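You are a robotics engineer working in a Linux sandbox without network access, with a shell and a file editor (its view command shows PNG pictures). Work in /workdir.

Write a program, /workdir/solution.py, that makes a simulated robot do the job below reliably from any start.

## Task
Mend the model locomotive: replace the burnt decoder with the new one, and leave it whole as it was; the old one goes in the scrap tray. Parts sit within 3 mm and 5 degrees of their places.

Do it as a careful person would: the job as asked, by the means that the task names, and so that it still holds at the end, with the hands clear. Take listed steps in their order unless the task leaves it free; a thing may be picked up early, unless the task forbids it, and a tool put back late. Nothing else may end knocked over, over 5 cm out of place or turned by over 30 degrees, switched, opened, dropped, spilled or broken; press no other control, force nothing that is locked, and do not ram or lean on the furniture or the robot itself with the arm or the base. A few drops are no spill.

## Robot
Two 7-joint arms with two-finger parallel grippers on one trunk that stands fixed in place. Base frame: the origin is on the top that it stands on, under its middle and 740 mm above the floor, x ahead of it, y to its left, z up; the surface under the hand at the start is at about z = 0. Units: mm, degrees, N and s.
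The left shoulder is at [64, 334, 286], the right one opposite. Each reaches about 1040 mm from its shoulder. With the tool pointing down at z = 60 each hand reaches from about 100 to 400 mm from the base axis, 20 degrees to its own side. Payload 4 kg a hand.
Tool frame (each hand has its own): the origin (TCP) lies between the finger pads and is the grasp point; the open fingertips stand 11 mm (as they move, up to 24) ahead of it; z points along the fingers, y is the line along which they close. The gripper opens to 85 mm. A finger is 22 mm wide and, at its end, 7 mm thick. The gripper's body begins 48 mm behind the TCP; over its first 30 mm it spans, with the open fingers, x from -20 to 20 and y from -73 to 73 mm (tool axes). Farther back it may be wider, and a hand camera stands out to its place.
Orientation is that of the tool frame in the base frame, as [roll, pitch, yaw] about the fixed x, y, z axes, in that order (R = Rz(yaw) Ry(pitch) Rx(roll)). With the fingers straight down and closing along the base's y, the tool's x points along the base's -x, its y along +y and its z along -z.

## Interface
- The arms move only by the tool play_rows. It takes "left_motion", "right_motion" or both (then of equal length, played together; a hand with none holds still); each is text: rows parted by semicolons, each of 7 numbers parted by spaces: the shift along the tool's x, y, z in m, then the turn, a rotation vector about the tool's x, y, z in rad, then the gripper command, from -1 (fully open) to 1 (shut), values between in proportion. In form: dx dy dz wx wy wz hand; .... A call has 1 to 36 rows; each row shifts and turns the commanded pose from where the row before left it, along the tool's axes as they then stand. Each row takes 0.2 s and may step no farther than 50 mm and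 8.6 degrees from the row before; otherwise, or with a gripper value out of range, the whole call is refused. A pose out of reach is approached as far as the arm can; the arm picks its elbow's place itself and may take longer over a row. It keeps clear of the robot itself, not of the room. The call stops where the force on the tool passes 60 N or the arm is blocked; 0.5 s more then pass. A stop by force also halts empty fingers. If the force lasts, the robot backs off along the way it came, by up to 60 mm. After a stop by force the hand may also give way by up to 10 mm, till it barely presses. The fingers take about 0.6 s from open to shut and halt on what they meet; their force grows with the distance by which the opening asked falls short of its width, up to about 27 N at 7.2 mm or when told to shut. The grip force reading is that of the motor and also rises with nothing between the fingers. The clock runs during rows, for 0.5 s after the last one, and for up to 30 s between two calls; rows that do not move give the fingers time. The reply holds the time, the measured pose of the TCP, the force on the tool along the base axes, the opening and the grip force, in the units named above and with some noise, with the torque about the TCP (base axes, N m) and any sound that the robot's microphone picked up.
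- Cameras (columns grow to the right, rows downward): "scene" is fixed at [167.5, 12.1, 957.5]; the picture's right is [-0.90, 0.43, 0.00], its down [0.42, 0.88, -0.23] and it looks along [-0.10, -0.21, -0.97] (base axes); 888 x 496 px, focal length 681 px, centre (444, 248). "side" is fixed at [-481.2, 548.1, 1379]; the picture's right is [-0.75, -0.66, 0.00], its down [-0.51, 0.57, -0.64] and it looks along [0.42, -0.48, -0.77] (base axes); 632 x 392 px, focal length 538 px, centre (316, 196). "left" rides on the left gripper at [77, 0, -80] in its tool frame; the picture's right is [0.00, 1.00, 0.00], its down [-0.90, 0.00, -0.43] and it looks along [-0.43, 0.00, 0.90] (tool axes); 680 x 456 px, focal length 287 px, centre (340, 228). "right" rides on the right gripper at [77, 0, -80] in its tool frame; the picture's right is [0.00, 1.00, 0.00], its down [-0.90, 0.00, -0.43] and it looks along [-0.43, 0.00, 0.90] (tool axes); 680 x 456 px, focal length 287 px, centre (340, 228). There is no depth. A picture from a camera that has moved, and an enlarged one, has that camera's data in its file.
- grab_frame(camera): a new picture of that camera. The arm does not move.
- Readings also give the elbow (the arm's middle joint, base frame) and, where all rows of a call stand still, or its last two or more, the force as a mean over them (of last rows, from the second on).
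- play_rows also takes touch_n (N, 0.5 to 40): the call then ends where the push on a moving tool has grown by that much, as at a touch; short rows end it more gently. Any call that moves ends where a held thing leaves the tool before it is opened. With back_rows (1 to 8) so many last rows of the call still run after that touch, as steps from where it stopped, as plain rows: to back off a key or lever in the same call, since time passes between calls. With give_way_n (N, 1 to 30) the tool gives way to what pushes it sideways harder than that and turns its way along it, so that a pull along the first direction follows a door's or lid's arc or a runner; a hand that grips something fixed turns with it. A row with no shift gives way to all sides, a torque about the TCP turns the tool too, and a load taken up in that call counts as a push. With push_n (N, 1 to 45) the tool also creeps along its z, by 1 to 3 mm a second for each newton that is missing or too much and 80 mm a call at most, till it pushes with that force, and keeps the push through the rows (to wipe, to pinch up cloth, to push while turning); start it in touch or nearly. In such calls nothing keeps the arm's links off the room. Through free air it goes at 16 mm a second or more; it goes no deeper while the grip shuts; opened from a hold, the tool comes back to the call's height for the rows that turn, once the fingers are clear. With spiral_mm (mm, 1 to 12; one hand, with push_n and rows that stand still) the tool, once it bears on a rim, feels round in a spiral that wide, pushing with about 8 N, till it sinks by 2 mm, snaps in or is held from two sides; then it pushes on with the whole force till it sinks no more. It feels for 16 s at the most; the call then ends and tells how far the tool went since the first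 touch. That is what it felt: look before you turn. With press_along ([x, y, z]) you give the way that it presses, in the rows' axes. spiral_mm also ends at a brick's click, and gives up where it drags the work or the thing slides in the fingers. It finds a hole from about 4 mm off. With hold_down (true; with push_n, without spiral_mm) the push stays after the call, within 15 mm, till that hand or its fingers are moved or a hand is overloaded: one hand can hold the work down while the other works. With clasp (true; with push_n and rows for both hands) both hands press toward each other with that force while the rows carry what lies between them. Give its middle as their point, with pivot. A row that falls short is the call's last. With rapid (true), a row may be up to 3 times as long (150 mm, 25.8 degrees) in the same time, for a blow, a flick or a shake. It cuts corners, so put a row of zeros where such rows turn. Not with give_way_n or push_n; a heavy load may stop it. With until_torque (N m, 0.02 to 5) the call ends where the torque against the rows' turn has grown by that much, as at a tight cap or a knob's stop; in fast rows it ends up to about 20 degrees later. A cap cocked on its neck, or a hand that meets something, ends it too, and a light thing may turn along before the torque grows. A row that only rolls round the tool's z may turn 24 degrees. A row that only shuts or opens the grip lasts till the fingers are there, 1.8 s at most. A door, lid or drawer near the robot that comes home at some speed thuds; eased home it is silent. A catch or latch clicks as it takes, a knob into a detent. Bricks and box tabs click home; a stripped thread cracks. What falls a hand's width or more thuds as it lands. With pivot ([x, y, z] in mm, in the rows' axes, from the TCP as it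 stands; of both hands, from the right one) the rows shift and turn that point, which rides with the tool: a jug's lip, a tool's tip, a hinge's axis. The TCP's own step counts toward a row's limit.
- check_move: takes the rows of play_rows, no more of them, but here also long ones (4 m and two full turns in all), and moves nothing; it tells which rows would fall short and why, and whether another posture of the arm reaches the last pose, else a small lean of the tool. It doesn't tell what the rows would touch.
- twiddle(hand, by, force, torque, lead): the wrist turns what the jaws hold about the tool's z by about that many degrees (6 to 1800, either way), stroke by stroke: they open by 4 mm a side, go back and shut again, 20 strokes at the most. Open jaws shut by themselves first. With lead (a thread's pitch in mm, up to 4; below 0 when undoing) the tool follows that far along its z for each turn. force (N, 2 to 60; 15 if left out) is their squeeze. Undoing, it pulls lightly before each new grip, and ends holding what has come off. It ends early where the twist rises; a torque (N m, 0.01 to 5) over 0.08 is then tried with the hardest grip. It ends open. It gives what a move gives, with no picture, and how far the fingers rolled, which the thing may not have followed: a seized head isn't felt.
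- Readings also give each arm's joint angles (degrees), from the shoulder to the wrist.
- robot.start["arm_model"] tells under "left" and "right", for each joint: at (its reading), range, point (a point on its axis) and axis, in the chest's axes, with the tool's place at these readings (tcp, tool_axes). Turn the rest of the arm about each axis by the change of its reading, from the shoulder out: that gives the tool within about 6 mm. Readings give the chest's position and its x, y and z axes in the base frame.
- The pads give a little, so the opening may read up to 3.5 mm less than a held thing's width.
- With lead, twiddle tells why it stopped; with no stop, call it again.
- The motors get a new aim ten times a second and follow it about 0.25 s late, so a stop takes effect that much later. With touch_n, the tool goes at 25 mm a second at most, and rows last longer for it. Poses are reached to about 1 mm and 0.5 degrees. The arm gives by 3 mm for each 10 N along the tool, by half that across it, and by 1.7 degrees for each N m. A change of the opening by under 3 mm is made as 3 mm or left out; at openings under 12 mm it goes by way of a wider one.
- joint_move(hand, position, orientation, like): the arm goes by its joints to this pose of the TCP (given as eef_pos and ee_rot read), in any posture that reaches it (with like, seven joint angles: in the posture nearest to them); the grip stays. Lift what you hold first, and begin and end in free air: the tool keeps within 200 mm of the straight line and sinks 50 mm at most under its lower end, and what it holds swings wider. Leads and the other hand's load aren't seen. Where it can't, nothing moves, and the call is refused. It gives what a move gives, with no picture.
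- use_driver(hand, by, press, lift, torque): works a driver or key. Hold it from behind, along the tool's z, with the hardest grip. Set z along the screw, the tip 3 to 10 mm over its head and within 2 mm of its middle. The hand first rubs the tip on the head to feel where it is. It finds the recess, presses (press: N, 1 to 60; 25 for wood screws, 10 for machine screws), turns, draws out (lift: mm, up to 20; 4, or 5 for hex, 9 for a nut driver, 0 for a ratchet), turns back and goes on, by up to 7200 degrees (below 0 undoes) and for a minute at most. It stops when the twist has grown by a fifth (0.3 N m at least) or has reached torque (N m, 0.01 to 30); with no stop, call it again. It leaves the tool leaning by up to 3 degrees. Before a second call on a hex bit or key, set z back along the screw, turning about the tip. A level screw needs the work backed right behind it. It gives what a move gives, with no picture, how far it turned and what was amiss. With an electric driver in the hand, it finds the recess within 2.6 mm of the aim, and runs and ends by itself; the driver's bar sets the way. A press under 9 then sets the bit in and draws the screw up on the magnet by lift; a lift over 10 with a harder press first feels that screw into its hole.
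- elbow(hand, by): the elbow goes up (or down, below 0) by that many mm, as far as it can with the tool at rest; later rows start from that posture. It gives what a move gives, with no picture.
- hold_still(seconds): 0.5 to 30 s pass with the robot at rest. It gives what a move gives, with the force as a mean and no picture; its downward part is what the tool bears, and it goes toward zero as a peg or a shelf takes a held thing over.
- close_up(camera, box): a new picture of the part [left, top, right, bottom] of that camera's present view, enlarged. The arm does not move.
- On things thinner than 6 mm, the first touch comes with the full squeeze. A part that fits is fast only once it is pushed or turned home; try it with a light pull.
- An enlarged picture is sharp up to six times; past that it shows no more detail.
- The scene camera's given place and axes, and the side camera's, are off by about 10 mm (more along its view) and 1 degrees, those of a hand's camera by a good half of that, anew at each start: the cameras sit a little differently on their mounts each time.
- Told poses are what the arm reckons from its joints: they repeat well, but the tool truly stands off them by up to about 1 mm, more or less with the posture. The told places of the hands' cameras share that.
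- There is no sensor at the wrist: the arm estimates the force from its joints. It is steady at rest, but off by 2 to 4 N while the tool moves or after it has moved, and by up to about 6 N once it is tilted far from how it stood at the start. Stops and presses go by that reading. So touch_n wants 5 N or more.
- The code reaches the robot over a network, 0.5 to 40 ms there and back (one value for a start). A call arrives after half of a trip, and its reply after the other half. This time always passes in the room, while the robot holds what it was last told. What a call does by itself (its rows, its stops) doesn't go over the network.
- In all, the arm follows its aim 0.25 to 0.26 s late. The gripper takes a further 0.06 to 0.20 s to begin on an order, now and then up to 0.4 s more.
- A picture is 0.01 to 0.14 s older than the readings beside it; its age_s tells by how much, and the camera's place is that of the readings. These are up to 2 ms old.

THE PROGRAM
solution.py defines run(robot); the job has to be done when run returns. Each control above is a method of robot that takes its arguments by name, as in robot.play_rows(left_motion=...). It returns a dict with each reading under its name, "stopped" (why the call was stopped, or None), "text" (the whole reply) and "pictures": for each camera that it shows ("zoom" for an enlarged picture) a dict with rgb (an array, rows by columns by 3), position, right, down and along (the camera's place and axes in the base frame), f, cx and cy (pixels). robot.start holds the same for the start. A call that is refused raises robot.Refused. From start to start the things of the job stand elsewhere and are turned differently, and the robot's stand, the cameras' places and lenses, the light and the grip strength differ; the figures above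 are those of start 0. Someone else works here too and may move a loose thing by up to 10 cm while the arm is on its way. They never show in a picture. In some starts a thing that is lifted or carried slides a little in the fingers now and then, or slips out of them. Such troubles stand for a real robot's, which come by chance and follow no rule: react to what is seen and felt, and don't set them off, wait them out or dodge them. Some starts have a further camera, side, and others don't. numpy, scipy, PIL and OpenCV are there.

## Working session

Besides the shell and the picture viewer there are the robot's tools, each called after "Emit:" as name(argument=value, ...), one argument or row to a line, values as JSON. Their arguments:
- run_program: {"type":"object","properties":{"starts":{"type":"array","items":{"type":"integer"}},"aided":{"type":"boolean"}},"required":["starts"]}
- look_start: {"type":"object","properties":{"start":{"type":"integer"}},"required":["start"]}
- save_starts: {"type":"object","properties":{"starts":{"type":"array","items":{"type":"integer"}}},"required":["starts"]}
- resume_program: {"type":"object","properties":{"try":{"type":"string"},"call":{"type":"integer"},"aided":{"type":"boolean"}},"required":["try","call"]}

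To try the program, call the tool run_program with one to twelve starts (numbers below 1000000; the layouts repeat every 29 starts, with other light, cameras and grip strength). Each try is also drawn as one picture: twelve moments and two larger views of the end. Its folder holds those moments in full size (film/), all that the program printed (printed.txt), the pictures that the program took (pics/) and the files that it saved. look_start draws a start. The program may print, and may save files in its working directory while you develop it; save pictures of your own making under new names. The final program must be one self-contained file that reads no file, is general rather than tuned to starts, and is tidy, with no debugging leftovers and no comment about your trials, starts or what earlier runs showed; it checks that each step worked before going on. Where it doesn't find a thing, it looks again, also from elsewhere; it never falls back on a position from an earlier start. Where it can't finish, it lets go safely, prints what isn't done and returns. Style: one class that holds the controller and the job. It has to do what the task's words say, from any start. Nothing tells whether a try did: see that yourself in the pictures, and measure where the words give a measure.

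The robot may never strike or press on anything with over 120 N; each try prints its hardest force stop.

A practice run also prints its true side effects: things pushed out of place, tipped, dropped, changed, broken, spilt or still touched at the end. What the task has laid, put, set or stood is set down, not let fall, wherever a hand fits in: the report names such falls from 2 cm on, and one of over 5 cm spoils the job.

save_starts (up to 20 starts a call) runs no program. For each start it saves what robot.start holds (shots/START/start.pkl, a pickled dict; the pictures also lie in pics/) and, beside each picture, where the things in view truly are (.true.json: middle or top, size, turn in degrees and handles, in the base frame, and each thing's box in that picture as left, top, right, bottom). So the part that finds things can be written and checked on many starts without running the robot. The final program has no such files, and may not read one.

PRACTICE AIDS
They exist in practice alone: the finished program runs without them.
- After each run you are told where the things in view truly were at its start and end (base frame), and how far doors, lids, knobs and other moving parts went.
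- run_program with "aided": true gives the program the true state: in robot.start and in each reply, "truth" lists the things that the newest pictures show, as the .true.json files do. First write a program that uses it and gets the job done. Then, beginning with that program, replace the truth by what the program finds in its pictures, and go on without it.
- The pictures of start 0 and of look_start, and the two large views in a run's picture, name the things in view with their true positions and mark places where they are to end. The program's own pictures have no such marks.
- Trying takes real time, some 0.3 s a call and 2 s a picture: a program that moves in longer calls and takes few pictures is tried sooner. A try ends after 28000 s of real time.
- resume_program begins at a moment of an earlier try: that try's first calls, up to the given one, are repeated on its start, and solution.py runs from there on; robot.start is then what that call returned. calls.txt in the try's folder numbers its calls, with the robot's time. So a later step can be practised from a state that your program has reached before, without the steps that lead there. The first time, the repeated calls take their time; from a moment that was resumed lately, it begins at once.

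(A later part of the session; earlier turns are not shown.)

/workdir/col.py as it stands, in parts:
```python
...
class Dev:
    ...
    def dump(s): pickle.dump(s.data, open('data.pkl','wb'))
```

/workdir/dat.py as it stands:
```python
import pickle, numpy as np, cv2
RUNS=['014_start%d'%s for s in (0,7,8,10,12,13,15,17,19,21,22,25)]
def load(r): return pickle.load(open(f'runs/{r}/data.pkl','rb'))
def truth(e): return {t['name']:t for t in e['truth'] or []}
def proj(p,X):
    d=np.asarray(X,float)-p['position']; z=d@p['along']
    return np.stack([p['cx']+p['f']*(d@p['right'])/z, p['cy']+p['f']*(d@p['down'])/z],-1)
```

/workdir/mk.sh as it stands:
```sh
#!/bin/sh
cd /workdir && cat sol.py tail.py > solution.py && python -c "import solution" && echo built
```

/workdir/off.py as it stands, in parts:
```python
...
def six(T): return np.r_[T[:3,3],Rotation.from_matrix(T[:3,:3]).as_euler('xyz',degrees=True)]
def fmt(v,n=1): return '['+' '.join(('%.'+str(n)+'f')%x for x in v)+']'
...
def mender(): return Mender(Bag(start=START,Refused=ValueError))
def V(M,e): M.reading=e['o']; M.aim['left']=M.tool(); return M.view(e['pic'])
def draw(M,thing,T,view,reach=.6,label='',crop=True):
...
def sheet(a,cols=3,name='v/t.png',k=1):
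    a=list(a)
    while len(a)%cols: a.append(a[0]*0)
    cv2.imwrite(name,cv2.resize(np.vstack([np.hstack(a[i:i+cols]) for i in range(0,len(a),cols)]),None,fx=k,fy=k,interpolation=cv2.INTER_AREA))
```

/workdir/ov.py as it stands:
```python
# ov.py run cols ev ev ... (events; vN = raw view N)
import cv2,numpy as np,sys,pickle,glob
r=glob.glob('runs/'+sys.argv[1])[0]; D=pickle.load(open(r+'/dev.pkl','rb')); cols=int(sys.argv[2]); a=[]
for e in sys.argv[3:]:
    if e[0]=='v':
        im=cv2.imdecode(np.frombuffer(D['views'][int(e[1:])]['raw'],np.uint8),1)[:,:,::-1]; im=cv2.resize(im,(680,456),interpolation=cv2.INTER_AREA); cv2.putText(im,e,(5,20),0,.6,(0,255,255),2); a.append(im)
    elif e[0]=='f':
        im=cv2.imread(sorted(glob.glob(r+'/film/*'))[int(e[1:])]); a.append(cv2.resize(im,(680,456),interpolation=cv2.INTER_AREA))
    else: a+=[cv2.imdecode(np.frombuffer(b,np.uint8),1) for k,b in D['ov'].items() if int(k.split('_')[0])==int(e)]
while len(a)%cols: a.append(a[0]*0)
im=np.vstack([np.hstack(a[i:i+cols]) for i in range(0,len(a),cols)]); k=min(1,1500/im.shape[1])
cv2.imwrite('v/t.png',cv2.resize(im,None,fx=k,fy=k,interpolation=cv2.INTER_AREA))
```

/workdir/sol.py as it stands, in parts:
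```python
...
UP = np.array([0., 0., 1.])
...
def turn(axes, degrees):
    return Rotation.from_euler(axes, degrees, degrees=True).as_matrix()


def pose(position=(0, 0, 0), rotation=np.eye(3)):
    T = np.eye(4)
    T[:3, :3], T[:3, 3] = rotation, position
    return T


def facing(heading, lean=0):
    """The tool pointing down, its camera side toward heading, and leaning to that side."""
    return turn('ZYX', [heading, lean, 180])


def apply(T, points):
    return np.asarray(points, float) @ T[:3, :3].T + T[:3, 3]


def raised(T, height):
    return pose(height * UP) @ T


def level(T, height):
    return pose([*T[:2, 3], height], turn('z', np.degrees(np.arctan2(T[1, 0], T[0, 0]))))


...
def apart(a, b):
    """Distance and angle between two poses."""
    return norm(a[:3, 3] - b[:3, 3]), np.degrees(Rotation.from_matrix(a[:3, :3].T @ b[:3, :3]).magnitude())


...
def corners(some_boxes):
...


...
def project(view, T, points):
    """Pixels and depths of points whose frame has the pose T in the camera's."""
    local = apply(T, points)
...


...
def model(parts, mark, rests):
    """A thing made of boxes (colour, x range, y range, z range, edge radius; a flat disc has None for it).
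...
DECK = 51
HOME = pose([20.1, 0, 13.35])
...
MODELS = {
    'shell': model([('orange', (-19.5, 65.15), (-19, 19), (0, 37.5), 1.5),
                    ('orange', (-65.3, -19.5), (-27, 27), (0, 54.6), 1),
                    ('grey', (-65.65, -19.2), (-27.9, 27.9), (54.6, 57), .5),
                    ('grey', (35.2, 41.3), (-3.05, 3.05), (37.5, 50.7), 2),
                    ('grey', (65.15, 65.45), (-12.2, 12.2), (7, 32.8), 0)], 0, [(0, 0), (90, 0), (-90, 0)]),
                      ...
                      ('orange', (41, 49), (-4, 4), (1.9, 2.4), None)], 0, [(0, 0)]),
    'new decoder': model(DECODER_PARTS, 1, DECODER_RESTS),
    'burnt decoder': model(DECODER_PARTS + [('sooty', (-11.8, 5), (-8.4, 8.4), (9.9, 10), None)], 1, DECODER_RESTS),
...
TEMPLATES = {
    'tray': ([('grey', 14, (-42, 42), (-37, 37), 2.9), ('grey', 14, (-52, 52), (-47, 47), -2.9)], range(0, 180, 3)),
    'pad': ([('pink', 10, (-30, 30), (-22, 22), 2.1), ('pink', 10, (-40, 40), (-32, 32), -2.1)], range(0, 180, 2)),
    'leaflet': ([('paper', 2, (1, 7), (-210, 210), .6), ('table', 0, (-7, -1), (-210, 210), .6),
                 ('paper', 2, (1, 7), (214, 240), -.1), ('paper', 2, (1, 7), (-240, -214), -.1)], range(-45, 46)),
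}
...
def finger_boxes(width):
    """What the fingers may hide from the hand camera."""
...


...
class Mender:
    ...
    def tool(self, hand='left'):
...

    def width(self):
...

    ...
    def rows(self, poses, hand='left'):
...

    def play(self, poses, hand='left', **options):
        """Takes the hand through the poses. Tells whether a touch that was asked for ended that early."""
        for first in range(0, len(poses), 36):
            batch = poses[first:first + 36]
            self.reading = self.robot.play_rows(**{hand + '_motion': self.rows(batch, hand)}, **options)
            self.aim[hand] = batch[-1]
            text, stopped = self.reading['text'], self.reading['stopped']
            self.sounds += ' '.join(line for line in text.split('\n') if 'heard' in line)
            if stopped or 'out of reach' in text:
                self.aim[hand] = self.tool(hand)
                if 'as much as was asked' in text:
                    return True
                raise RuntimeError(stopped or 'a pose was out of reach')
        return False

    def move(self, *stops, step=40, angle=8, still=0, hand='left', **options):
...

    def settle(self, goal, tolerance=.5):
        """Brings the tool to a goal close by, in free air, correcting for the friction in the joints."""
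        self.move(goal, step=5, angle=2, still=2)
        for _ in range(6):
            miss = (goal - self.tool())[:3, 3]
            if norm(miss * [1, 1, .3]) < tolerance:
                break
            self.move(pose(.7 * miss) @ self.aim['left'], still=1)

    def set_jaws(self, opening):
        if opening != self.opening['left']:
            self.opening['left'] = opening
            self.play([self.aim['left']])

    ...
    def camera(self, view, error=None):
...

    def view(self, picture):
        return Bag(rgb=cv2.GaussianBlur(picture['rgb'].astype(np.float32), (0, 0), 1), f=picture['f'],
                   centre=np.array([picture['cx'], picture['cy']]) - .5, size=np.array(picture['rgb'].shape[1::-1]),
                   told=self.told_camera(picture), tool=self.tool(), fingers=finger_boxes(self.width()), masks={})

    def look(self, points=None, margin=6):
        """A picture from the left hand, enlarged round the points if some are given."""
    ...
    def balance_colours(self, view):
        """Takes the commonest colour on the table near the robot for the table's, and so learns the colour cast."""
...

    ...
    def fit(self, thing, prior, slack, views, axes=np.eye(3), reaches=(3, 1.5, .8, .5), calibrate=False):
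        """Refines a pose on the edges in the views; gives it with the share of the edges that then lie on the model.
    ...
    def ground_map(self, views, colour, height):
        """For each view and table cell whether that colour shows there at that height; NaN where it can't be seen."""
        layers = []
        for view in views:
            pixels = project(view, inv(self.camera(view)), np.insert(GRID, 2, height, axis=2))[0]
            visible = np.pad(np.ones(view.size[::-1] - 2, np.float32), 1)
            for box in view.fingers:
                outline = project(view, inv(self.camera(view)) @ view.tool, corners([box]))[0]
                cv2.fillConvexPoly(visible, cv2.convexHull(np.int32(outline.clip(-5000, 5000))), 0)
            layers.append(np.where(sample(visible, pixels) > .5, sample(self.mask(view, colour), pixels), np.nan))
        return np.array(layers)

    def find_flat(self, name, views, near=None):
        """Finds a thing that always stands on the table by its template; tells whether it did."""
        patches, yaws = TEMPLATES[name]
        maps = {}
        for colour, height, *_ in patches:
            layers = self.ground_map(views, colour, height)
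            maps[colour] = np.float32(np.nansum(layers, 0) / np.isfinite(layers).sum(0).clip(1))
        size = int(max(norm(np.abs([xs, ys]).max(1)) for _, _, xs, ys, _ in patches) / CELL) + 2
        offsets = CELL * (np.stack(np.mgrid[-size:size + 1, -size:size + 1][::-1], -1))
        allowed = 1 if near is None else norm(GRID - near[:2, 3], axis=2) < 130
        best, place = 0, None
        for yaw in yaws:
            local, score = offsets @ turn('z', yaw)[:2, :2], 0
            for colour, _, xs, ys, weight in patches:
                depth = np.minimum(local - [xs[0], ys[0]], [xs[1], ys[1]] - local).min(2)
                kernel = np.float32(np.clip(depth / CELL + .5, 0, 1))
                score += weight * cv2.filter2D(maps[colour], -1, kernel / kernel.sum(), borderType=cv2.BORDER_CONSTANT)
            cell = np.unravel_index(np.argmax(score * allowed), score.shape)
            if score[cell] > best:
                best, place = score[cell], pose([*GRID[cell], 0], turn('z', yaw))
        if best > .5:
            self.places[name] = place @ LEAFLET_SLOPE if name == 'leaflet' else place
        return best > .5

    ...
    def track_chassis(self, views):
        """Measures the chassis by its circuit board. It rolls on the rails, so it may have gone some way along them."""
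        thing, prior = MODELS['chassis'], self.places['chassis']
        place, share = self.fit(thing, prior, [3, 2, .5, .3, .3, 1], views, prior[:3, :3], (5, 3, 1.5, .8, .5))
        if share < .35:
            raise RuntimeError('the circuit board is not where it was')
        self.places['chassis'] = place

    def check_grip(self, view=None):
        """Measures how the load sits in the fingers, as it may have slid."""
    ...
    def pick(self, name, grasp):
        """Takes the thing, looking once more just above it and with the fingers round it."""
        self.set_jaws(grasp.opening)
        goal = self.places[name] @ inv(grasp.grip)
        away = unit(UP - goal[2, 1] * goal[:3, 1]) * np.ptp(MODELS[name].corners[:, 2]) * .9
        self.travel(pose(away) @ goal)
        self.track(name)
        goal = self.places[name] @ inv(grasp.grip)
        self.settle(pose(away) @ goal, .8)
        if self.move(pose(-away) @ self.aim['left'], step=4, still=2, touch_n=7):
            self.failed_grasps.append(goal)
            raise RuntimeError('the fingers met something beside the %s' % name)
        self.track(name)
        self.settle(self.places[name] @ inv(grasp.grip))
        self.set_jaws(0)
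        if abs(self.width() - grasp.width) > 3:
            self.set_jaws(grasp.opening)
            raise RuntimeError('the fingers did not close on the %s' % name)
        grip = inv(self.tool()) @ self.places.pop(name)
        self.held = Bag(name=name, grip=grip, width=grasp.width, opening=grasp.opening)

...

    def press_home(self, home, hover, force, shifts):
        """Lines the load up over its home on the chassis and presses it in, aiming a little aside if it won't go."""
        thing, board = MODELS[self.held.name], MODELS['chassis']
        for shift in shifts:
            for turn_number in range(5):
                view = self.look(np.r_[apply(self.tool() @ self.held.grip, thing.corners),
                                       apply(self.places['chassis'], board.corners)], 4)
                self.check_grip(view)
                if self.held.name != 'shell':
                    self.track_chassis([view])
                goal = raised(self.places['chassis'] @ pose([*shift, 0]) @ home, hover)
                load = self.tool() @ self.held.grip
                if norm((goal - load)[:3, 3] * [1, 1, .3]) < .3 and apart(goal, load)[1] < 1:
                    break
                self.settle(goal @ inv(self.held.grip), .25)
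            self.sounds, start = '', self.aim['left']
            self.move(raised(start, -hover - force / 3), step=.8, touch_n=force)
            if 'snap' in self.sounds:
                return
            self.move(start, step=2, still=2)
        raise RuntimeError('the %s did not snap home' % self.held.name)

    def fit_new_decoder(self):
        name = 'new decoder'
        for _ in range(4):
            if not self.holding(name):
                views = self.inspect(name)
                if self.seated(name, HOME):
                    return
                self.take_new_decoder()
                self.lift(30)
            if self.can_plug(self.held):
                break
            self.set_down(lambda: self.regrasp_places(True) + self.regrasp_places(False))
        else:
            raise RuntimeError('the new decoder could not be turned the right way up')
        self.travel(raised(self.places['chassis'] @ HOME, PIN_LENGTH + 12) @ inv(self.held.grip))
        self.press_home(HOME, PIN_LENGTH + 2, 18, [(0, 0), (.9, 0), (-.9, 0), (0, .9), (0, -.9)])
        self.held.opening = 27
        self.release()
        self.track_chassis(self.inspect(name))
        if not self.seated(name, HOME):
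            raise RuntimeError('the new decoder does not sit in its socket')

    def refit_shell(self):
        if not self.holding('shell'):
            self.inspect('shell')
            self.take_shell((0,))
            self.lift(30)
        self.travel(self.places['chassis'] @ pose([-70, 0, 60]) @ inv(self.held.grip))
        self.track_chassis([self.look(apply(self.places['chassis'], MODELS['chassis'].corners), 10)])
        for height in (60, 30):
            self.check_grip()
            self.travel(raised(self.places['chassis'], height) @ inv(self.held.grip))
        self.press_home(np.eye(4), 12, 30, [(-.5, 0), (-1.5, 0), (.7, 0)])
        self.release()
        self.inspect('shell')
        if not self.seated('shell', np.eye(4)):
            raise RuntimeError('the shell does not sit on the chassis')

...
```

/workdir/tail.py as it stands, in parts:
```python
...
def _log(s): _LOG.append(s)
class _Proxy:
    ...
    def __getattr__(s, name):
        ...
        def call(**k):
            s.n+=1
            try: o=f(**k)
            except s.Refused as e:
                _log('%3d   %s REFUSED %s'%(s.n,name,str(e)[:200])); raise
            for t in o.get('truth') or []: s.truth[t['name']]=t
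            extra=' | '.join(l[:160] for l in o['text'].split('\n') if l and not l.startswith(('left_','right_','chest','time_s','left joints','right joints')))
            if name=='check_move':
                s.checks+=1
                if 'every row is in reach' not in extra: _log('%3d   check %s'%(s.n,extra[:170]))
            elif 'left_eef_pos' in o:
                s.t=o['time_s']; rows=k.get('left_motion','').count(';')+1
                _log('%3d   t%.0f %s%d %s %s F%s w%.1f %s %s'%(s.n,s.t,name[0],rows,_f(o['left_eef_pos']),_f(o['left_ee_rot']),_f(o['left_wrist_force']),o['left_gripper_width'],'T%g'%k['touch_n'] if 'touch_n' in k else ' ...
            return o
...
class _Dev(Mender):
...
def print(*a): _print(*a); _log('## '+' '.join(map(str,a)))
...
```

```bash
cd /workdir && grep -l spiral s*.py; awk '/^E25 /,/^E37 /' runs/017_start8/log.txt | cut -c1-120; grep -E '^(134|168|201) ' runs/017_start8/log.txt | cut -c80-500
```

```text
E25 grip new decoder [180.1 -241.4 83.5 -0.5 -0.5 -90.5] v[25] share 1.00 in hand [-1.2 -0.5 22.0 0.2 0.1 -0.1] truth [1
E26 board chassis [180.8 -220.2 51.1 -0.4 -0.2 -89.8] v[25] share 0.83 truth [180.0, -220.0, 46.0] y-90.0 t0
104   t145 p5 [180.3 -241.7 95.2] [179.3 -0.4 -90.1] F[0.0 -1.2 0.6] w17.9  
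105   t146 p2 [180.3 -241.7 95.3] [179.3 -0.4 -90.1] F[0.1 -1.2 0.5] w17.9  
106   t147 p2 [181.0 -241.0 96.4] [179.3 -0.5 -90.1] F[-0.4 -1.5 1.2] w17.9  
107   t148 p2 [180.2 -241.7 95.2] [179.3 -0.4 -90.1] F[-0.6 -1.2 0.6] w17.9  
108   t148 p2 [180.2 -241.7 95.4] [179.3 -0.4 -90.1] F[-0.7 -1.2 0.6] w17.9  
109   t149 p2 [180.9 -240.9 95.2] [179.3 -0.4 -90.1] F[-0.6 -1.0 0.3] w17.9  
110   t150 p2 [181.0 -241.3 95.6] [179.3 -0.4 -90.1] F[-0.1 -0.1 0.7] w17.9  
E27 grip new decoder [181.4 -240.7 74.4 -0.2 -0.2 -89.8] v[26] share 0.99 in hand [-0.7 -0.7 21.2 0.5 -0.2 -0.3] truth [
E28 board chassis [180.7 -220.8 51.5 -0.4 -0.2 -89.8] v[26] share 0.90 truth [180.0, -220.0, 46.0] y-90.0 t0
112   t152 p3 [180.5 -242.1 94.8] [179.3 -0.4 -90.1] F[-0.9 -0.2 -0.2] w17.9  
113   t152 p2 [180.0 -241.3 95.7] [179.3 -0.4 -90.1] F[-0.2 -0.7 0.3] w17.9  
114   t153 p2 [180.1 -241.3 95.5] [179.3 -0.4 -90.1] F[-0.2 -0.7 0.2] w17.9  
115   t154 p2 [180.9 -241.0 95.0] [179.3 -0.4 -90.1] F[0.3 -0.3 0.0] w17.9  
116   t155 p2 [180.1 -241.7 95.0] [179.3 -0.4 -90.1] F[0.3 -0.6 -0.2] w17.9  
117   t156 p2 [180.9 -240.9 94.8] [179.3 -0.4 -90.1] F[-0.7 -1.1 -1.0] w17.9  
118   t157 p2 [180.2 -241.5 94.9] [179.3 -0.4 -90.1] F[-0.8 -1.0 -0.7] w17.9  
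E29 grip new decoder [180.4 -240.8 73.3 -0.1 -0.2 -89.8] v[27] share 1.00 in hand [-0.8 -0.5 21.6 0.6 -0.2 -0.3] truth [
E30 board chassis [180.7 -220.3 51.5 -0.4 -0.2 -89.9] v[27] share 0.88 truth [180.0, -220.0, 46.0] y-90.0 t0
120   t158 p3 [180.2 -241.5 95.1] [179.3 -0.4 -90.1] F[-0.8 -1.0 -0.7] w17.9  
121   t159 p2 [181.1 -240.8 95.8] [179.3 -0.4 -90.1] F[-0.4 -0.8 -0.5] w17.9  
122   t160 p2 [181.0 -240.8 95.6] [179.3 -0.4 -90.1] F[-0.3 -0.8 -0.6] w17.9  
123   t161 p2 [180.2 -241.3 95.3] [179.3 -0.4 -90.1] F[-0.3 -1.2 -0.4] w17.9  
124   t162 p2 [180.3 -241.4 95.5] [179.3 -0.4 -90.1] F[-0.3 -1.1 -0.4] w17.9  
125   t163 p2 [180.9 -240.9 95.8] [179.3 -0.4 -90.1] F[0.5 -1.7 0.4] w17.9  
E31 grip new decoder [181.3 -240.3 74.4 -0.1 -0.4 -89.8] v[28] share 1.00 in hand [-0.7 -0.7 21.3 0.6 -0.0 -0.3] truth [
E32 board chassis [180.8 -220.8 51.6 -0.3 -0.1 -89.7] v[28] share 0.90 truth [180.0, -220.0, 46.0] y-90.0 t0
127   t164 p3 [180.2 -242.3 94.7] [179.0 -0.1 -90.1] F[0.5 -2.0 0.0] w17.9  
128   t165 p2 [180.8 -241.4 95.8] [179.0 -0.1 -90.1] F[0.2 -2.0 0.6] w17.9  
E33 grip new decoder [181.1 -240.7 74.5 -0.3 0.1 -89.7] v[29] share 1.00 in hand [-0.7 -0.6 21.3 0.7 -0.2 -0.4] truth [1
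E34 board chassis [180.6 -220.5 51.6 -0.3 -0.1 -89.8] v[29] share 0.87 truth [180.0, -220.0, 46.0] y-90.0 t0
130   t166 p3 [180.2 -242.0 94.6] [179.0 -0.1 -90.1] F[0.4 -1.2 0.2] w17.9  
131   t167 p2 [181.0 -241.5 95.8] [179.0 -0.1 -90.1] F[0.3 -0.7 0.0] w17.9  
132   t168 p2 [180.1 -240.7 95.5] [179.0 -0.1 -90.1] F[0.3 -0.3 0.6] w17.9  
133   t169 p2 [180.6 -241.2 95.2] [179.0 -0.1 -90.1] F[0.5 0.2 0.7] w17.9  
134   t173 p19 [180.8 -241.8 91.9] [178.9 -0.1 -90.1] F[-0.6 1.0 2.6] w17.9 T18 stopped in row 19 (left hand): the force
135   t174 p4 [180.5 -240.9 94.8] [179.4 -0.5 -90.0] F[1.2 0.3 -0.3] w17.9  
E35 grip new decoder [180.8 -240.4 73.5 0.0 -0.4 -89.8] v[30] share 1.00 in hand [-0.7 -0.5 21.2 0.6 -0.1 -0.2] truth [1
E36 board chassis [180.7 -220.4 51.5 -0.2 -0.1 -89.8] v[30] share 0.77 truth [180.0, -220.0, 46.0] y-90.0 t0
137   t176 p3 [179.8 -241.7 94.8] [179.4 -0.5 -90.0] F[0.8 0.0 0.1] w17.9  
138   t177 p2 [181.2 -241.7 94.5] [179.4 -0.5 -90.0] F[0.3 0.6 0.2] w17.9  
139   t178 p2 [180.4 -242.3 95.3] [179.4 -0.5 -90.0] F[0.6 0.0 0.2] w17.9  
140   t178 p2 [180.5 -242.3 95.3] [179.4 -0.5 -90.0] F[0.6 0.1 0.2] w17.9  
141   t179 p2 [180.5 -242.3 95.3] [179.4 -0.5 -90.0] F[0.6 0.1 0.1] w17.9  
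142   t180 p2 [181.2 -241.4 95.2] [179.4 -0.5 -90.0] F[-0.2 -0.9 0.2] w17.9  
143   t181 p2 [180.3 -242.1 94.9] [179.4 -0.5 -90.0] F[0.1 -1.0 -0.4] w17.9  
E37 grip new decoder [180.8 -241.5 73.4 -0.1 -0.2 -89.8] v[31] share 1.00 in hand [-0.7 -0.7 21.5 0.5 -0.3 -0.2] truth [
 stopped in row 19 (left hand): the force on the tool changed by as much as was asked; the commanded pose now lies on the row's line, as far along as the tool go
 stopped in row 18 (left hand): the force on the tool changed by as much as was asked; the commanded pose now lies on the row's line, as far along as the tool go
eard: snap
```

```bash
cd /workdir && sed -n '131,136p' runs/017_start8/calls.txt | cut -c1-100; cat >> tail.py <<'E'
def _resumed(robot, folder, ev, start, opening):
    P=_Proxy(robot); now=robot.start; P.start=_pk.load(open('/workdir/shots/%d/start.pkl'%(start%29),'rb')); M=_Dev(P)
    D=_pk.load(open('/workdir/runs/%s/dev.pkl'%folder,'rb')); e=D['events'][ev]
    M.reading=now; M.aim={h:M.tool(h) for h in M.aim}; M.opening['left']=opening; M.balance=D['balance']; M.mount_error=e['mount']; M.places=e['places']; M.held=e['held'] and Bag(**e['held'])
    for v in D['views'][:3]:
        v=dict(v); v['rgb']=cv2.GaussianBlur(cv2.imdecode(np.frombuffer(v['raw'],np.uint8),1).astype(np.float32),(0,0),1); v['masks']={}; M.overviews.append(Bag(**v))
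    return P,M
def _dump(M):
    open('log.txt','w').write('\n'.join(_LOG)+'\n')
    _pk.dump(dict(views=[{k:(cv2.imencode('.png',x)[1].tobytes() if k=='raw' else x) for k,x in vars(v).items() if k not in('rgb','masks')} for v in M.all],events=M.events,ov=dict(M.ov),balance=M.balance),open('dev.pkl','wb'))
E
sed -i 's/l\[:160\] for l in o/l[:300] for l in o/' tail.py
cat > x2.py <<'E'

def run(robot):
    P,M=_resumed(robot,'017_start8',34,8,0)
    try:
      for shift in [(1.3,0),(-1.3,0),(0,1.3),(0,-1.3),(1.8,1.8),(-1.8,-1.8),(0,0)]:
        _log('#### shift %s'%(shift,))
        view=M.look(np.r_[apply(M.tool()@M.held.grip,MODELS['new decoder'].corners),apply(M.places['chassis'],MODELS['chassis'].corners)],4)
        M.check_grip(view); M.track_chassis([view])
        M.settle(raised(M.places['chassis']@pose([*shift,0])@HOME,9)@inv(M.held.grip),.6)
        start=M.aim['left']; M.sounds=''
        M.move(raised(start,-4),step=.8,touch_n=5)
        M.reading=P.play_rows(left_motion=M.rows([M.aim['left']]*3),push_n=16,spiral_mm=3); M.aim['left']=M.tool()
        if M.tool()[2,3]<start[2,3]-6:
            pivot=pose([0,0,26]); M.move(M.aim['left']@pivot@pose(rotation=turn('y',-9))@inv(pivot),angle=1.5)
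            M.move(pose(M.places['chassis'][:3,0]+10*UP)@M.aim['left'],step=.7)
        M.move(raised(start,3),step=2,angle=2,still=2)
    except Exception: print(_tb.format_exc()[-800:])
    _dump(M)
E
cat sol.py tail.py x2.py > solution.py
```

```text
131 166.9 s play_rows
132 167.8 s play_rows
133 168.8 s play_rows
134 173.2 s play_rows
135 174.5 s play_rows
136 174.5 s close_up
```

Emit:
resume_program(
  try="017_start8",
  call=133,
  aided=true,
)

```text
start 8: the program ran to its end; ended at 291 s after 60 calls; force stops 0; side effects: lc decoder is still touched; picture: runs/018_start8/film.png
truly, at the start (base frame, mm): new decoder middle [245.0, -342.0, 10.0], turned -95.0 degrees; locomotive shell middle [180.0, -220.0, 79.0], turned -90.0 degrees; scrap top [72.0, -115.0, 4.0], turned 13.0 degrees; locomotive leaflet middle [418.0, -267.0, 133.0], turned -86.0 degrees; locomotive chassis middle [180.0, -220.0, 46.0], turned -90.0 degrees; wiring chart middle [469.0, 295.0, 145.0], turned -90.0 degrees; scrap tray middle [72.0, -115.0, 11.0], turned 13.0 degrees; antistatic pad middle [160.0, -55.0, 6.0], turned -90.0 degrees
truly, at the end (base frame, mm): new decoder middle [179.0, -241.0, 77.0], turned -90.0 degrees; locomotive shell middle [135.0, 28.0, 29.0], turned 0.0 degrees; burnt decoder middle [76.0, -121.0, 14.0], turned -78.0 degrees; scrap top [72.0, -115.0, 4.0], turned 13.0 degrees; locomotive chassis middle [179.0, -221.0, 46.0], turned -90.0 degrees; scrap tray middle [72.0, -115.0, 11.0], turned 13.0 degrees; antistatic pad middle [160.0, -55.0, 6.0], turned -90.0 degrees; locomotive leaflet middle [418.0, -267.0, 133.0], turned -86.0 degrees; blue plug middle [179.0, 80.0, 7.0], turned -90.0 degrees; blue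 lead middle [65.0, 109.0, 3.0]; blue plug middle [179.0, 138.0, 7.0], turned -90.0 degrees
```

```bash
cd /workdir && sed 's/stopped in row \([0-9]*\) (left hand): the force on the tool changed by as much as was asked.*/TOUCH row \1/; s/ truth / tr/; s/\.0,/,/g; s/\.0\]/]/g' runs/018*/log.txt | cut -c1-330 | grep -v ' p[23] .*w17.9  $'
```

```text
#### shift (1.3, 0)
E0 grip new decoder [180.7 -240.4 74.0 -0.3 -0.1 -89.9] v[0] share 1.00 in hand [-1.0 -0.5 21.2 0.7 -0.0 -0.2] tr[180, -240, 73] y-90.0 t0
E1 board chassis [180.9 -220.1 51.5 -0.3 -0.0 -89.9] v[0] share 0.79 tr[180, -220, 46] y-90.0 t0
  3   t172 p6 [180.7 -242.8 92.6] [179.0 -0.1 -90.1] F[0.7 1.2 3.4] w17.9 T5 
  4   t179 p3 [179.4 -242.8 85.4] [179.3 0.1 -90.5] F[1.1 -2.1 -0.6] w17.9  the left tool went since the first touch: [-1.3, 0.3, -6.7] | heard: snap | stopped in row 3 (left hand): it sank and bears again, or is held from two sides; the commanded pose is now the measured one
  5   t181 p7 [179.2 -247.0 87.3] [179.4 8.7 -90.4] F[-0.6 0.6 2.1] w17.9  
  6   t185 p15 [180.1 -248.7 97.1] [179.4 8.8 -90.4] F[-0.2 0.6 0] w17.9  heard: pop
  7   t187 p7 [180.8 -242.7 99.7] [179.2 0.2 -90.1] F[1.1 -1.8 -0.7] w17.9  
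#### shift (-1.3, 0)
E2 grip new decoder [181.1 -241.7 78.2 -0.2 0.1 -89.9] v[1] share 1.00 in hand [-0.9 -0.6 21.5 0.6 0.1 -0.2] tr[181, -241, 78] y-90.0 t0
E3 board chassis [179.6 -221.7 51.7 -0.2 0.0 -90.1] v[1] share 0.89 tr[180, -221, 46] y-90.0 t0
 11   t191 p6 [179.3 -241.5 92.3] [179.3 0.1 -90.1] F[1.8 -2.0 2.6] w17.9 T5 
 12   t194 p3 [179.5 -242.2 85.6] [179.2 0.0 -90.2] F[-0.2 -0.3 1.6] w17.9  the left tool went since the first touch: [0.1, -0.5, -5.9] | heard: snap | stopped in row 3 (left hand): it sank and bears again, or is held from two sides; the commanded pose is now the measured one
 13   t196 p7 [179.6 -246.9 87.1] [179.1 9.0 -90.3] F[-2.0 1.4 5.3] w17.9  
 14   t199 p15 [179.5 -247.8 95.3] [179.1 9.1 -90.3] F[-0.9 0.3 0.1] w17.9  heard: pop
 15   t201 p7 [179.0 -241.8 98] [179.1 0.2 -90.2] F[-0.3 0.1 0.4] w17.9  
#### shift (0, 1.3)
E4 grip new decoder [179.4 -240.7 76.5 -0.2 0.3 -90.3] v[2] share 1.00 in hand [-1.0 -0.8 21.5 0.7 -0.1 0.1] tr[179, -240, 76] y-90.0 t0
E5 board chassis [179.8 -221.2 51.7 -0.2 0.0 -90.2] v[2] share 0.87 tr[179, -221, 46] y-90.0 t0
 21   t207 p6 [180.5 -242.7 92.9] [179.1 0.2 -90.2] F[0.2 -0.1 2.2] w17.9 T5 
 22   t212 p3 [180.5 -241.8 85.7] [179.0 -0.2 -90.1] F[-1.8 -0.4 1.2] w17.9  the left tool went since the first touch: [-0.1, 0.8, -6] | heard: snap | stopped in row 3 (left hand): it sank and bears again, or is held from two sides; the commanded pose is now the measured one
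 23   t214 p7 [180.2 -246.3 86.8] [178.8 8.4 -90] F[-1.0 -0.6 3.8] w17.9  
 24   t217 p15 [180.5 -247.6 95.8] [178.9 8.5 -90.1] F[-1.0 -0.6 0.2] w17.9  heard: pop
 25   t219 p7 [180.7 -241.8 98.8] [179.2 -0.3 -90] F[0.1 -1.6 0.5] w17.9  
#### shift (0, -1.3)
E6 grip new decoder [181.3 -241.4 77.5 -0.0 -0.4 -90.2] v[3] share 1.00 in hand [-0.6 -0.9 21.3 0.8 0.1 0.2] tr[181, -240, 77] y-90.0 t0
E7 board chassis [180.7 -221.7 51.7 -0.2 0.1 -89.8] v[3] share 0.85 tr[180, -221, 46] y-90.0 t0
 29   t223 p6 [179.7 -242.9 93.2] [178.8 0.0 -89.6] F[0.6 1.1 3.8] w17.9 T5 
 30   t228 p3 [179.5 -242.4 85.6] [178.7 -0.4 -90.1] F[0.7 -1.0 2.9] w17.9  the left tool went since the first touch: [0.1, 0.4, -6] | heard: snap | stopped in row 3 (left hand): it sank and bears again, or is held from two sides; the commanded pose is now the measured one
 31   t230 p7 [179.8 -246.6 87.1] [178.7 8.5 -90.2] F[0.5 -0.6 3] w17.9  
 32   t233 p15 [179.9 -248.2 95.9] [178.7 8.6 -90.2] F[-0.3 -0.8 0.1] w17.9  heard: pop
 33   t235 p7 [179.5 -241.8 98.8] [179.1 0.1 -89.7] F[0.9 -1.7 0.8] w17.9  
#### shift (1.8, 1.8)
E8 grip new decoder [179.9 -240.9 77.5 -0.0 -0.0 -89.8] v[4] share 1.00 in hand [-0.9 -0.7 21.3 0.9 0.1 0.2] tr[180, -240, 77] y-90.0 t1
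E9 board chassis [179.5 -221.7 51.6 -0.2 0.1 -90] v[4] share 0.82 tr[179, -221, 46] y-90.0 t0
 39   t241 p6 [181.0 -244.6 92.6] [179.0 0.1 -89.7] F[-0.3 0.3 3.9] w17.9 T5 
 40   t247 p3 [179.9 -243.6 85.5] [179.0 0.0 -90.5] F[0.3 0.3 1.6] w17.9  the left tool went since the first touch: [-0.9, 1.2, -6.8] | heard: snap | stopped in row 3 (left hand): it sank and bears again, or is held from two sides; the commanded pose is now the measured one
 41   t249 p7 [179.9 -247.3 86.9] [178.9 8.8 -90.7] F[-1.5 0.9 5.2] w17.9  
 42   t252 p15 [180.2 -249.1 95.8] [178.9 8.9 -90.6] F[0.1 -0.5 1.3] w17.9  heard: pop
 43   t254 p7 [181.2 -244.5 98.8] [178.8 0.4 -89.7] F[0.9 0.0 1.1] w17.9  
#### shift (-1.8, -1.8)
E10 grip new decoder [181.4 -243.2 77.1 -0.3 0.6 -89.8] v[5] share 0.99 in hand [-1.2 -0.7 21.7 0.9 -0.2 0.1] tr[181, -243, 77] y-90.0 t1
E11 board chassis [180.5 -222.0 51.7 -0.2 0.1 -90.4] v[5] share 0.84 tr[180, -222, 46] y-90.0 t0
 48   t259 p6 [178.9 -241.5 92.4] [179.3 -0.1 -90.2] F[1.4 -2.5 1.9] w17.9 T5 
 49   t265 p3 [179.1 -242.4 85.6] [179.2 0.1 -90.1] F[2.3 -0.5 -0.5] w17.9  the left tool went since the first touch: [0.6, -0.6, -6.5] | heard: snap | stopped in row 3 (left hand): it sank and bears again, or is held from two sides; the commanded pose is now the measured one
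 50   t267 p7 [179.3 -246.3 86.9] [179.1 8.8 -90.1] F[-0.3 1.7 4.5] w17.9  
 51   t270 p15 [179.5 -248.6 95.3] [179.1 9.1 -90.1] F[0.6 0.8 0.7] w17.9  heard: pop
 52   t272 p7 [178.9 -240.8 98.5] [178.8 -0.1 -90.3] F[-0.1 0.8 -0.8] w17.9  
#### shift (0, 0)
E12 grip new decoder [179.4 -239.9 76.7 -0.1 0.2 -90.5] v[6] share 0.99 in hand [-0.9 -1.0 21.8 1.1 -0.3 0.2] tr[179, -239, 77] y-90.0 t1
E13 board chassis [179.9 -221.7 51.8 -0.1 0.1 -89.9] v[6] share 0.89 tr[179, -221, 46] y-90.0 t0
 56   t276 p6 [179.6 -243.6 92.2] [178.8 -0.1 -89.8] F[-1.0 -0.9 2.8] w17.9 T5 
 57   t283 p3 [179.1 -242.6 85.7] [179.4 -0.1 -90.1] F[0.7 -1.7 1.3] w17.9  the left tool went since the first touch: [-0.4, 0.7, -6.3] | heard: snap | stopped in row 3 (left hand): it sank and bears again, or is held from two sides; the commanded pose is now the measured one
 58   t285 p7 [179.2 -247.2 86.9] [179.5 8.9 -90.1] F[-0.7 0.5 4.9] w17.9  
 59   t289 p15 [179.5 -248.3 95.7] [179.4 9.0 -90.1] F[-0.7 -0.1 0.2] w17.9  heard: pop
 60   t291 p7 [179.4 -242.9 99.5] [178.9 -0.1 -89.7] F[1.4 0.1 -0.9] w17.9  
```

```bash
cd /workdir
python - <<'E'
s=open('sol.py').read()
def rep(a,b,n=1):
    global s
    assert s.count(a)>=1,a
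    s=s.replace(a,b)
def between(a,b,new):
    global s
    i=s.index(a); j=s.index(b,i); s=s[:i]+new+s[j:]
between("    def settle(","    def set_jaws",'''    def settle(self, goal):
        """Brings the tool to a goal close by, in free air, correcting for the friction in the joints."""
        self.move(goal, step=5, angle=2, still=1)
        for _ in range(3):
            miss = (goal - self.tool())[:3, 3]
            if norm(miss * [1, 1, .5]) < .7:
                break
            self.move(pose(.6 * miss) @ self.aim['left'], still=1)

''')
rep("self.settle(pose(away) @ goal, .8)","self.settle(pose(away) @ goal)")
rep("""                if 'as much as was asked' in text:
                    return True
""","""                if 'as much as was asked' in text or 'spiral_mm' in options:
                    return True
""")
rep("prior = MODELS['chassis'], self.places['chassis']","prior = MODELS['chassis'], level(self.places['chassis'], DECK)")
between("    def press_home(","    def fit_new_decoder",'''    def press_home(self, home, hover, force):
        """Lines the load up over its home on the chassis and presses it in, feeling for the way if it meets a rim."""
        name = self.held.name

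        def height():
            return (self.tool() @ self.held.grip - self.places['chassis'] @ home)[2, 3]

        for _ in range(3):
            for _ in range(3):
                view = self.look(np.r_[apply(self.tool() @ self.held.grip, MODELS[name].corners),
                                       apply(self.places['chassis'], MODELS['chassis'].corners)], 4)
                self.check_grip(view)
                if name != 'shell':
                    self.track_chassis([view])
                goal = raised(self.places['chassis'] @ home, hover) @ inv(self.held.grip)
                far = max(apart(self.tool(), goal)) > 4
                self.settle(goal)
                if not far:
                    break
            self.sounds, start = '', self.aim['left']
            self.move(raised(start, -hover), step=1, touch_n=6)
            if 4 < height() < 10:
                self.move(self.aim['left'], still=3, push_n=force, spiral_mm=3, press_along=list(-self.aim['left'][2, :3]))
            if height() < 4:
                self.move(raised(self.aim['left'], -height() - force / 3), step=1, touch_n=force)
            if 'snap' in self.sounds:
                return
            self.move(start, step=2, angle=2, still=2)
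        raise RuntimeError('the %s did not snap home' % name)

''')
rep("PIN_LENGTH + 2, 18, [(0, 0), (.9, 0), (-.9, 0), (0, .9), (0, -.9)])","PIN_LENGTH + 3, 17)")
rep("self.press_home(np.eye(4), 12, 30, [(-.5, 0), (-1.5, 0), (.7, 0)])","self.press_home(pose([-.5, 0, 0]), 12, 30)")
rep("""    'new decoder': model(""","""    'tray': model([('grey', (-43, 43), (-38, 38), (0, 22), 1)], 0, [(0, 0)]),
    'new decoder': model(""")
open('sol.py','w').write(s)
E
cat > t10.py <<'E'
from off import *
cal=pickle.load(open('cal.pkl','rb')); ims=[]
for r in RUNS:
    D=load(r); M=mender(); T=truth(D['o1']); ov=M.overviews=[V(M,D[k]) for k in ('o1','o3','o4')]
    M.balance_colours(ov[0]); M.mount_error=cal[r].copy(); t=T['scrap tray']; s=r
    for vs in (ov,[V(M,D['t1'])],[V(M,D['t2'])]):
        ok=M.find_flat('tray',vs); P=M.places['tray']; Q,share=M.fit(MODELS['tray'],P,[6,6,.3,.2,.2,4],vs,reaches=(8,5,3,1.5))
        e=lambda P:fmt(np.r_[P[:2,3]-t['centre'][:2],(six(P)[5]-t['yaw']+90)%180-90],0)
        s+='  %d %s>%s %.2f'%(ok,e(P),e(Q),share)
        if r in RUNS[:2]: ims.append(draw(M,MODELS['tray'],Q,vs[0],1.5))
    print(s)
sheet(ims,k=.7)
E
python t10.py
```

```text
014_start0  1 [-3 0 0]>[2 -4 0] 0.60  1 [-3 0 0]>[-7 2 0] 0.72  1 [3 10 0]>[-0 12 1] 0.63Traceback (most recent call last):
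  File "/workdir/t10.py", line 6, in <module>
    for vs in (ov,[V(M,D['t1'])],[V(M,D['t2'])]):
                       ~^^^^^^
KeyError: 't1'
```

View /workdir/v/t.png

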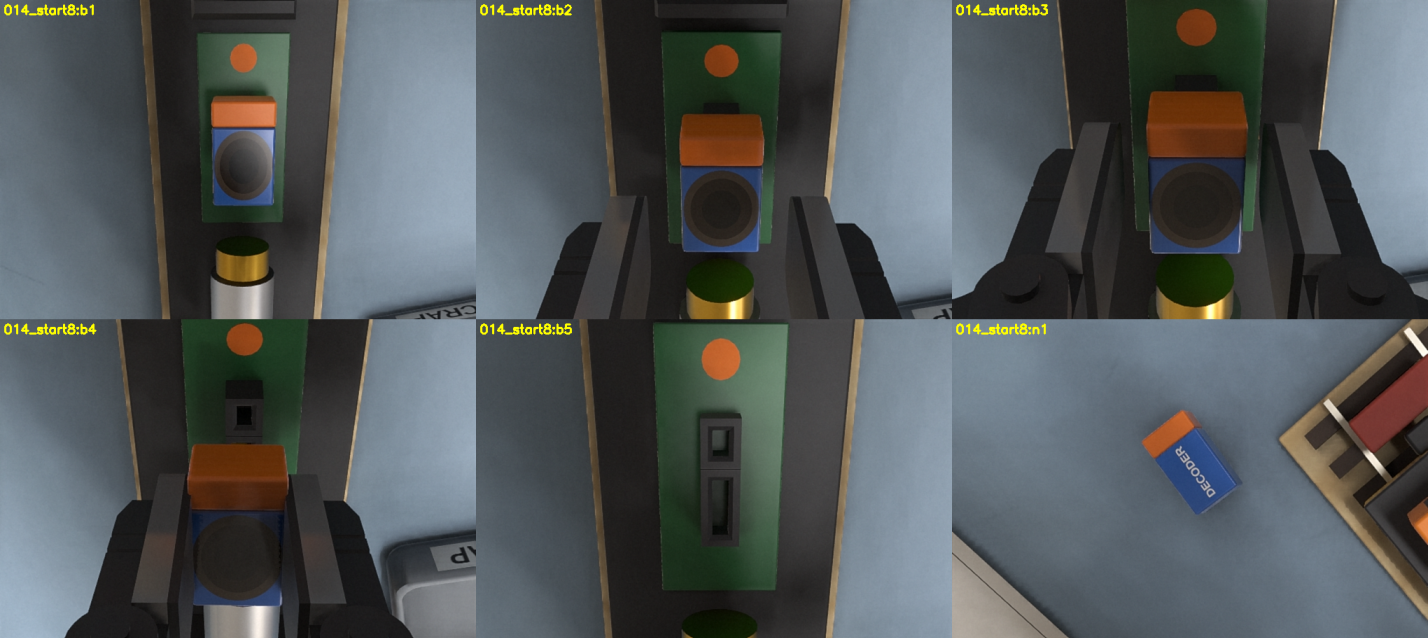

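```bash
cd /workdir && sed -i "s/for vs in (ov,\[V(M,D\['t1'\])\],\[V(M,D\['t2'\])\]):/for vs in [ov]+[[V(M,D[k])] for k in ('t1','t2') if k in D]:/; s/if r in RUNS\[:2\]/if r in (RUNS[0],RUNS[2])/" t10.py && python t10.py
```

```text
014_start0  1 [-3 0 0]>[2 -4 0] 0.60  1 [-3 0 0]>[-7 2 0] 0.72  1 [3 10 0]>[-0 12 1] 0.63
014_start7  1 [-2 1 1]>[1 3 -3] 0.62
014_start8  1 [-2 -1 -1]>[3 -3 -0] 0.77  1 [8 3 89]>[3 6 88] 0.37  1 [-2 1 -1]>[-1 -1 0] 0.71
014_start10  1 [-2 0 0]>[3 -2 1] 0.60  1 [4 2 87]>[-1 6 90] 0.44  1 [-2 0 0]>[-4 -1 -0] 0.63
014_start12  1 [-4 2 0]>[2 3 0] 0.75  1 [4 -4 3]>[-2 0 0] 0.61  1 [-2 0 0]>[-3 1 -0] 0.62
014_start13  1 [-1 0 1]>[2 -2 1] 0.62  1 [-1 -6 -89]>[-4 -4 -89] 0.58  1 [-5 2 1]>[-2 1 1] 0.73
014_start15  1 [0 -1 0]>[4 1 0] 0.77  1 [4 -3 0]>[-2 -1 -1] 0.46  1 [0 -3 0]>[-1 -2 0] 0.74
014_start17  1 [0 1 -1]>[-1 -1 5] 0.51  1 [6 -3 2]>[1 2 -1] 0.55  1 [0 1 2]>[1 0 -1] 0.70
014_start19  1 [-2 -1 -1]>[3 2 -2] 0.62  1 [12 1 -85]>[10 5 -86] 0.47  1 [-4 1 -1]>[-5 1 1] 0.59
014_start21  1 [-1 1 1]>[2 -2 1] 0.68  1 [-1 -7 -89]>[-3 -4 -89] 0.56  1 [-1 1 1]>[0 1 0] 0.61
014_start22  1 [-3 -3 1]>[-2 -5 0] 0.66  1 [7 -5 85]>[4 -6 80] 0.31  1 [-21 9 82]>[-23 13 75] 0.08
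014_start25  1 [-1 -1 0]>[4 -0 -0] 0.68
```

View /workdir/v/t.png

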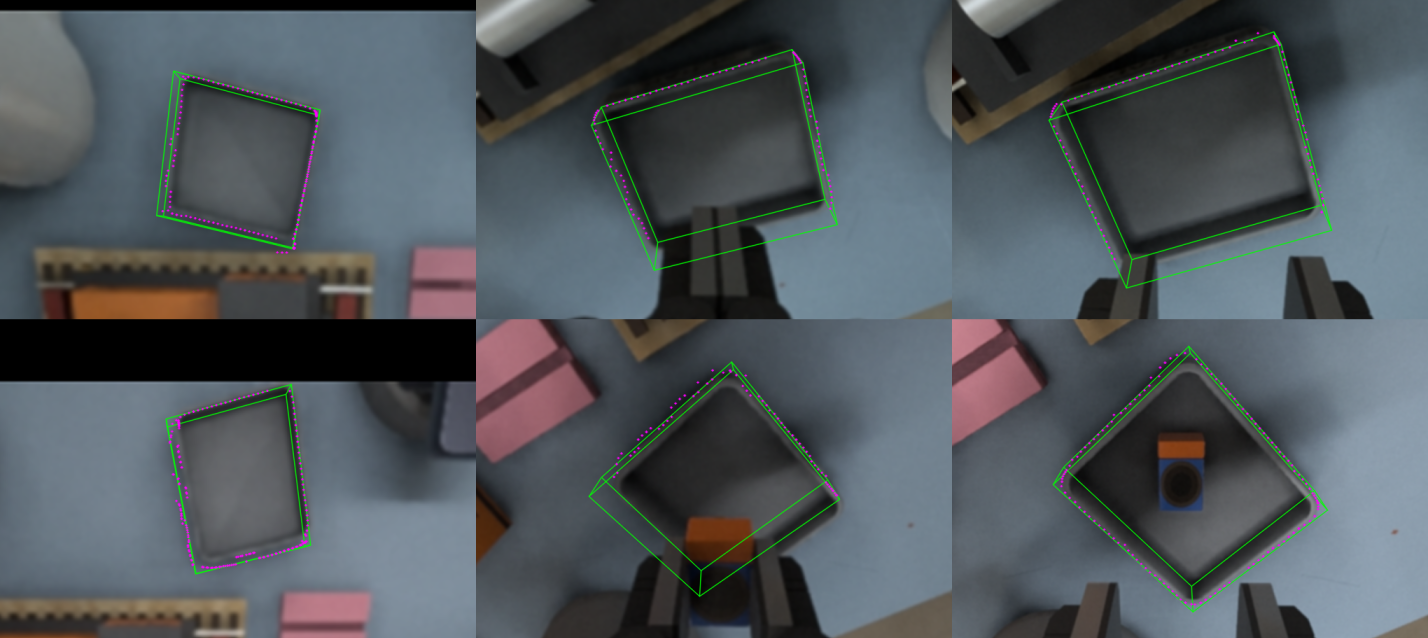

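```bash
cd /workdir && python - <<'E'
s=open('sol.py').read()
def rep(a,b,n=1):
    global s
    assert s.count(a)>=1,a
    s=s.replace(a,b)
rep("""            for box in view.fingers:
                outline = project(view, inv(self.camera(view)) @ view.tool, corners([box]))[0]
""","""            for points in [corners([box]) for box in view.fingers] + view.load:
                outline = project(view, inv(self.camera(view)) @ view.tool, points)[0]
""")
rep("""fingers=finger_boxes(self.width()), masks={})""","""fingers=finger_boxes(self.width()), masks={},
                   load=[apply(self.held.grip, 1.1 * MODELS[self.held.name].corners)] if self.held else [])""")
rep("""np.float32(np.nansum(layers, 0) / np.isfinite(layers).sum(0).clip(1))""","""np.float32((np.nansum(layers, 0) + .004) / (np.isfinite(layers).sum(0) + .01))""")
open('sol.py','w').write(s)
E
cat > t10.py <<'E'
from off import *
import sol
cal=pickle.load(open('cal.pkl','rb')); C=[]
for r in RUNS:
    D=load(r); M=mender(); T=truth(D['o1']); ov=M.overviews=[V(M,D[k]) for k in ('o1','o3','o4')]
    M.balance_colours(ov[0]); M.mount_error=cal[r].copy(); t=T['scrap tray']; vs=[ov]
    for k in ('t1','t2'):
        if k in D and r!=RUNS[0]:
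            M.held=Bag(name='burnt decoder',grip=inv(pose([0,0,21.5],facing(0)))) if k=='t1' else None; vs.append([V(M,D[k])])
    C.append((r,M,t,vs))
print(t)
for a,b,h in ((39,34,22),(40,35,22),(40,35,20),(41,36,22),(41,36,20),(42,37,22)):
    m=model([('grey',(-a,a),(-b,b),(0,h),1)],0,[(0,0)]); R=[]
    for r,M,t,vs in C:
        for v in vs:
            P=pose([*t['centre'][:2],0],turn('z',t['yaw'])); Q,share=M.fit(m,P,[6,6,.3,.2,.2,4],v,reaches=(3,1.5)); R.append([share,norm((Q-P)[:2,3])])
    print(a,b,h,np.mean(R,0))
for a,b in ((40,35),):
  m=model([('grey',(-a,a),(-b,b),(0,22),1)],0,[(0,0)]); sol.TEMPLATES['tray']=([('grey',14,(-a,a),(-b,b),2.8),('grey',14,(-a-10,a+10),(-b-10,b+10),-2.8)],range(0,180,3))
  for r,M,t,vs in C:
    s=r
    for v in vs:
        ok=M.find_flat('tray',v); P=M.places['tray']; Q,share=M.fit(m,P,[6,6,.3,.2,.2,4],v,reaches=(8,5,3,1.5))
        e=lambda P:fmt(np.r_[P[:2,3]-t['centre'][:2],(six(P)[5]-t['yaw']+90)%180-90],0)
        s+='  %d %s>%s %.2f'%(ok,e(P),e(Q),share)
    print(s)
E
python t10.py
```

```text
{'name': 'scrap tray', 'centre': [93.0, -227.0, 11.0], 'size': [85.0, 75.0, 22.0], 'yaw': -3.0, 'tilt': 0, 'foot_top_z': [0.0, 22.0]}
39 34 22 [0.57791878 2.2041296 ]
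40 35 22 [0.64427397 1.48919477]
40 35 20 [0.64911615 1.72372263]
41 36 22 [0.66985568 1.28548287]
41 36 20 [0.68021103 1.15971552]
42 37 22 [0.69557672 1.76032799]
014_start0  1 [-3 -10 -90]>[-4 -4 -90] 0.34
014_start7  1 [8 3 -89]>[7 6 -90] 0.47
014_start8  1 [-10 -3 89]>[-4 -6 -90] 0.54  1 [10 3 -88]>[9 4 90] 0.49  1 [-14 -3 89]>[-8 0 90] 0.46
014_start10  1 [-10 0 -90]>[-6 4 89] 0.43  1 [8 2 -90]>[3 3 89] 0.50  1 [-16 -2 -90]>[-8 1 89] 0.40
014_start12  1 [2 10 -90]>[1 5 -90] 0.48  1 [4 -4 0]>[1 -1 -0] 0.63  1 [2 8 -90]>[-1 8 89] 0.40
014_start13  1 [1 -8 -89]>[-1 -5 89] 0.53  1 [-1 -8 88]>[-0 -6 -89] 0.58  1 [-1 -8 -89]>[-1 -7 -89] 0.40
014_start15  1 [2 7 -90]>[1 4 90] 0.52  1 [-6 -153 -51]>[-11 -157 -54] 0.31  1 [-2 -11 -90]>[-4 -8 -90] 0.37
014_start17  1 [-6 -7 89]>[-5 0 89] 0.48  1 [8 -1 -1]>[3 -1 -1] 0.67  1 [6 7 89]>[4 7 89] 0.39
014_start19  1 [-10 1 89]>[-5 -2 -90] 0.38  1 [10 1 89]>[3 3 -90] 0.58  1 [-14 3 89]>[-8 4 90] 0.43
014_start21  1 [-1 9 -89]>[-2 5 -89] 0.43  1 [1 -9 88]>[1 -6 -89] 0.63  1 [-3 11 -89]>[-5 8 -90] 0.35
014_start22  1 [-11 1 -89]>[-7 -5 -89] 0.58  1 [9 -5 88]>[6 -6 86] 0.36  1 [-19 5 -89]>[-18 8 88] 0.22
014_start25  1 [-9 -1 -90]>[-5 -1 90] 0.44
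```

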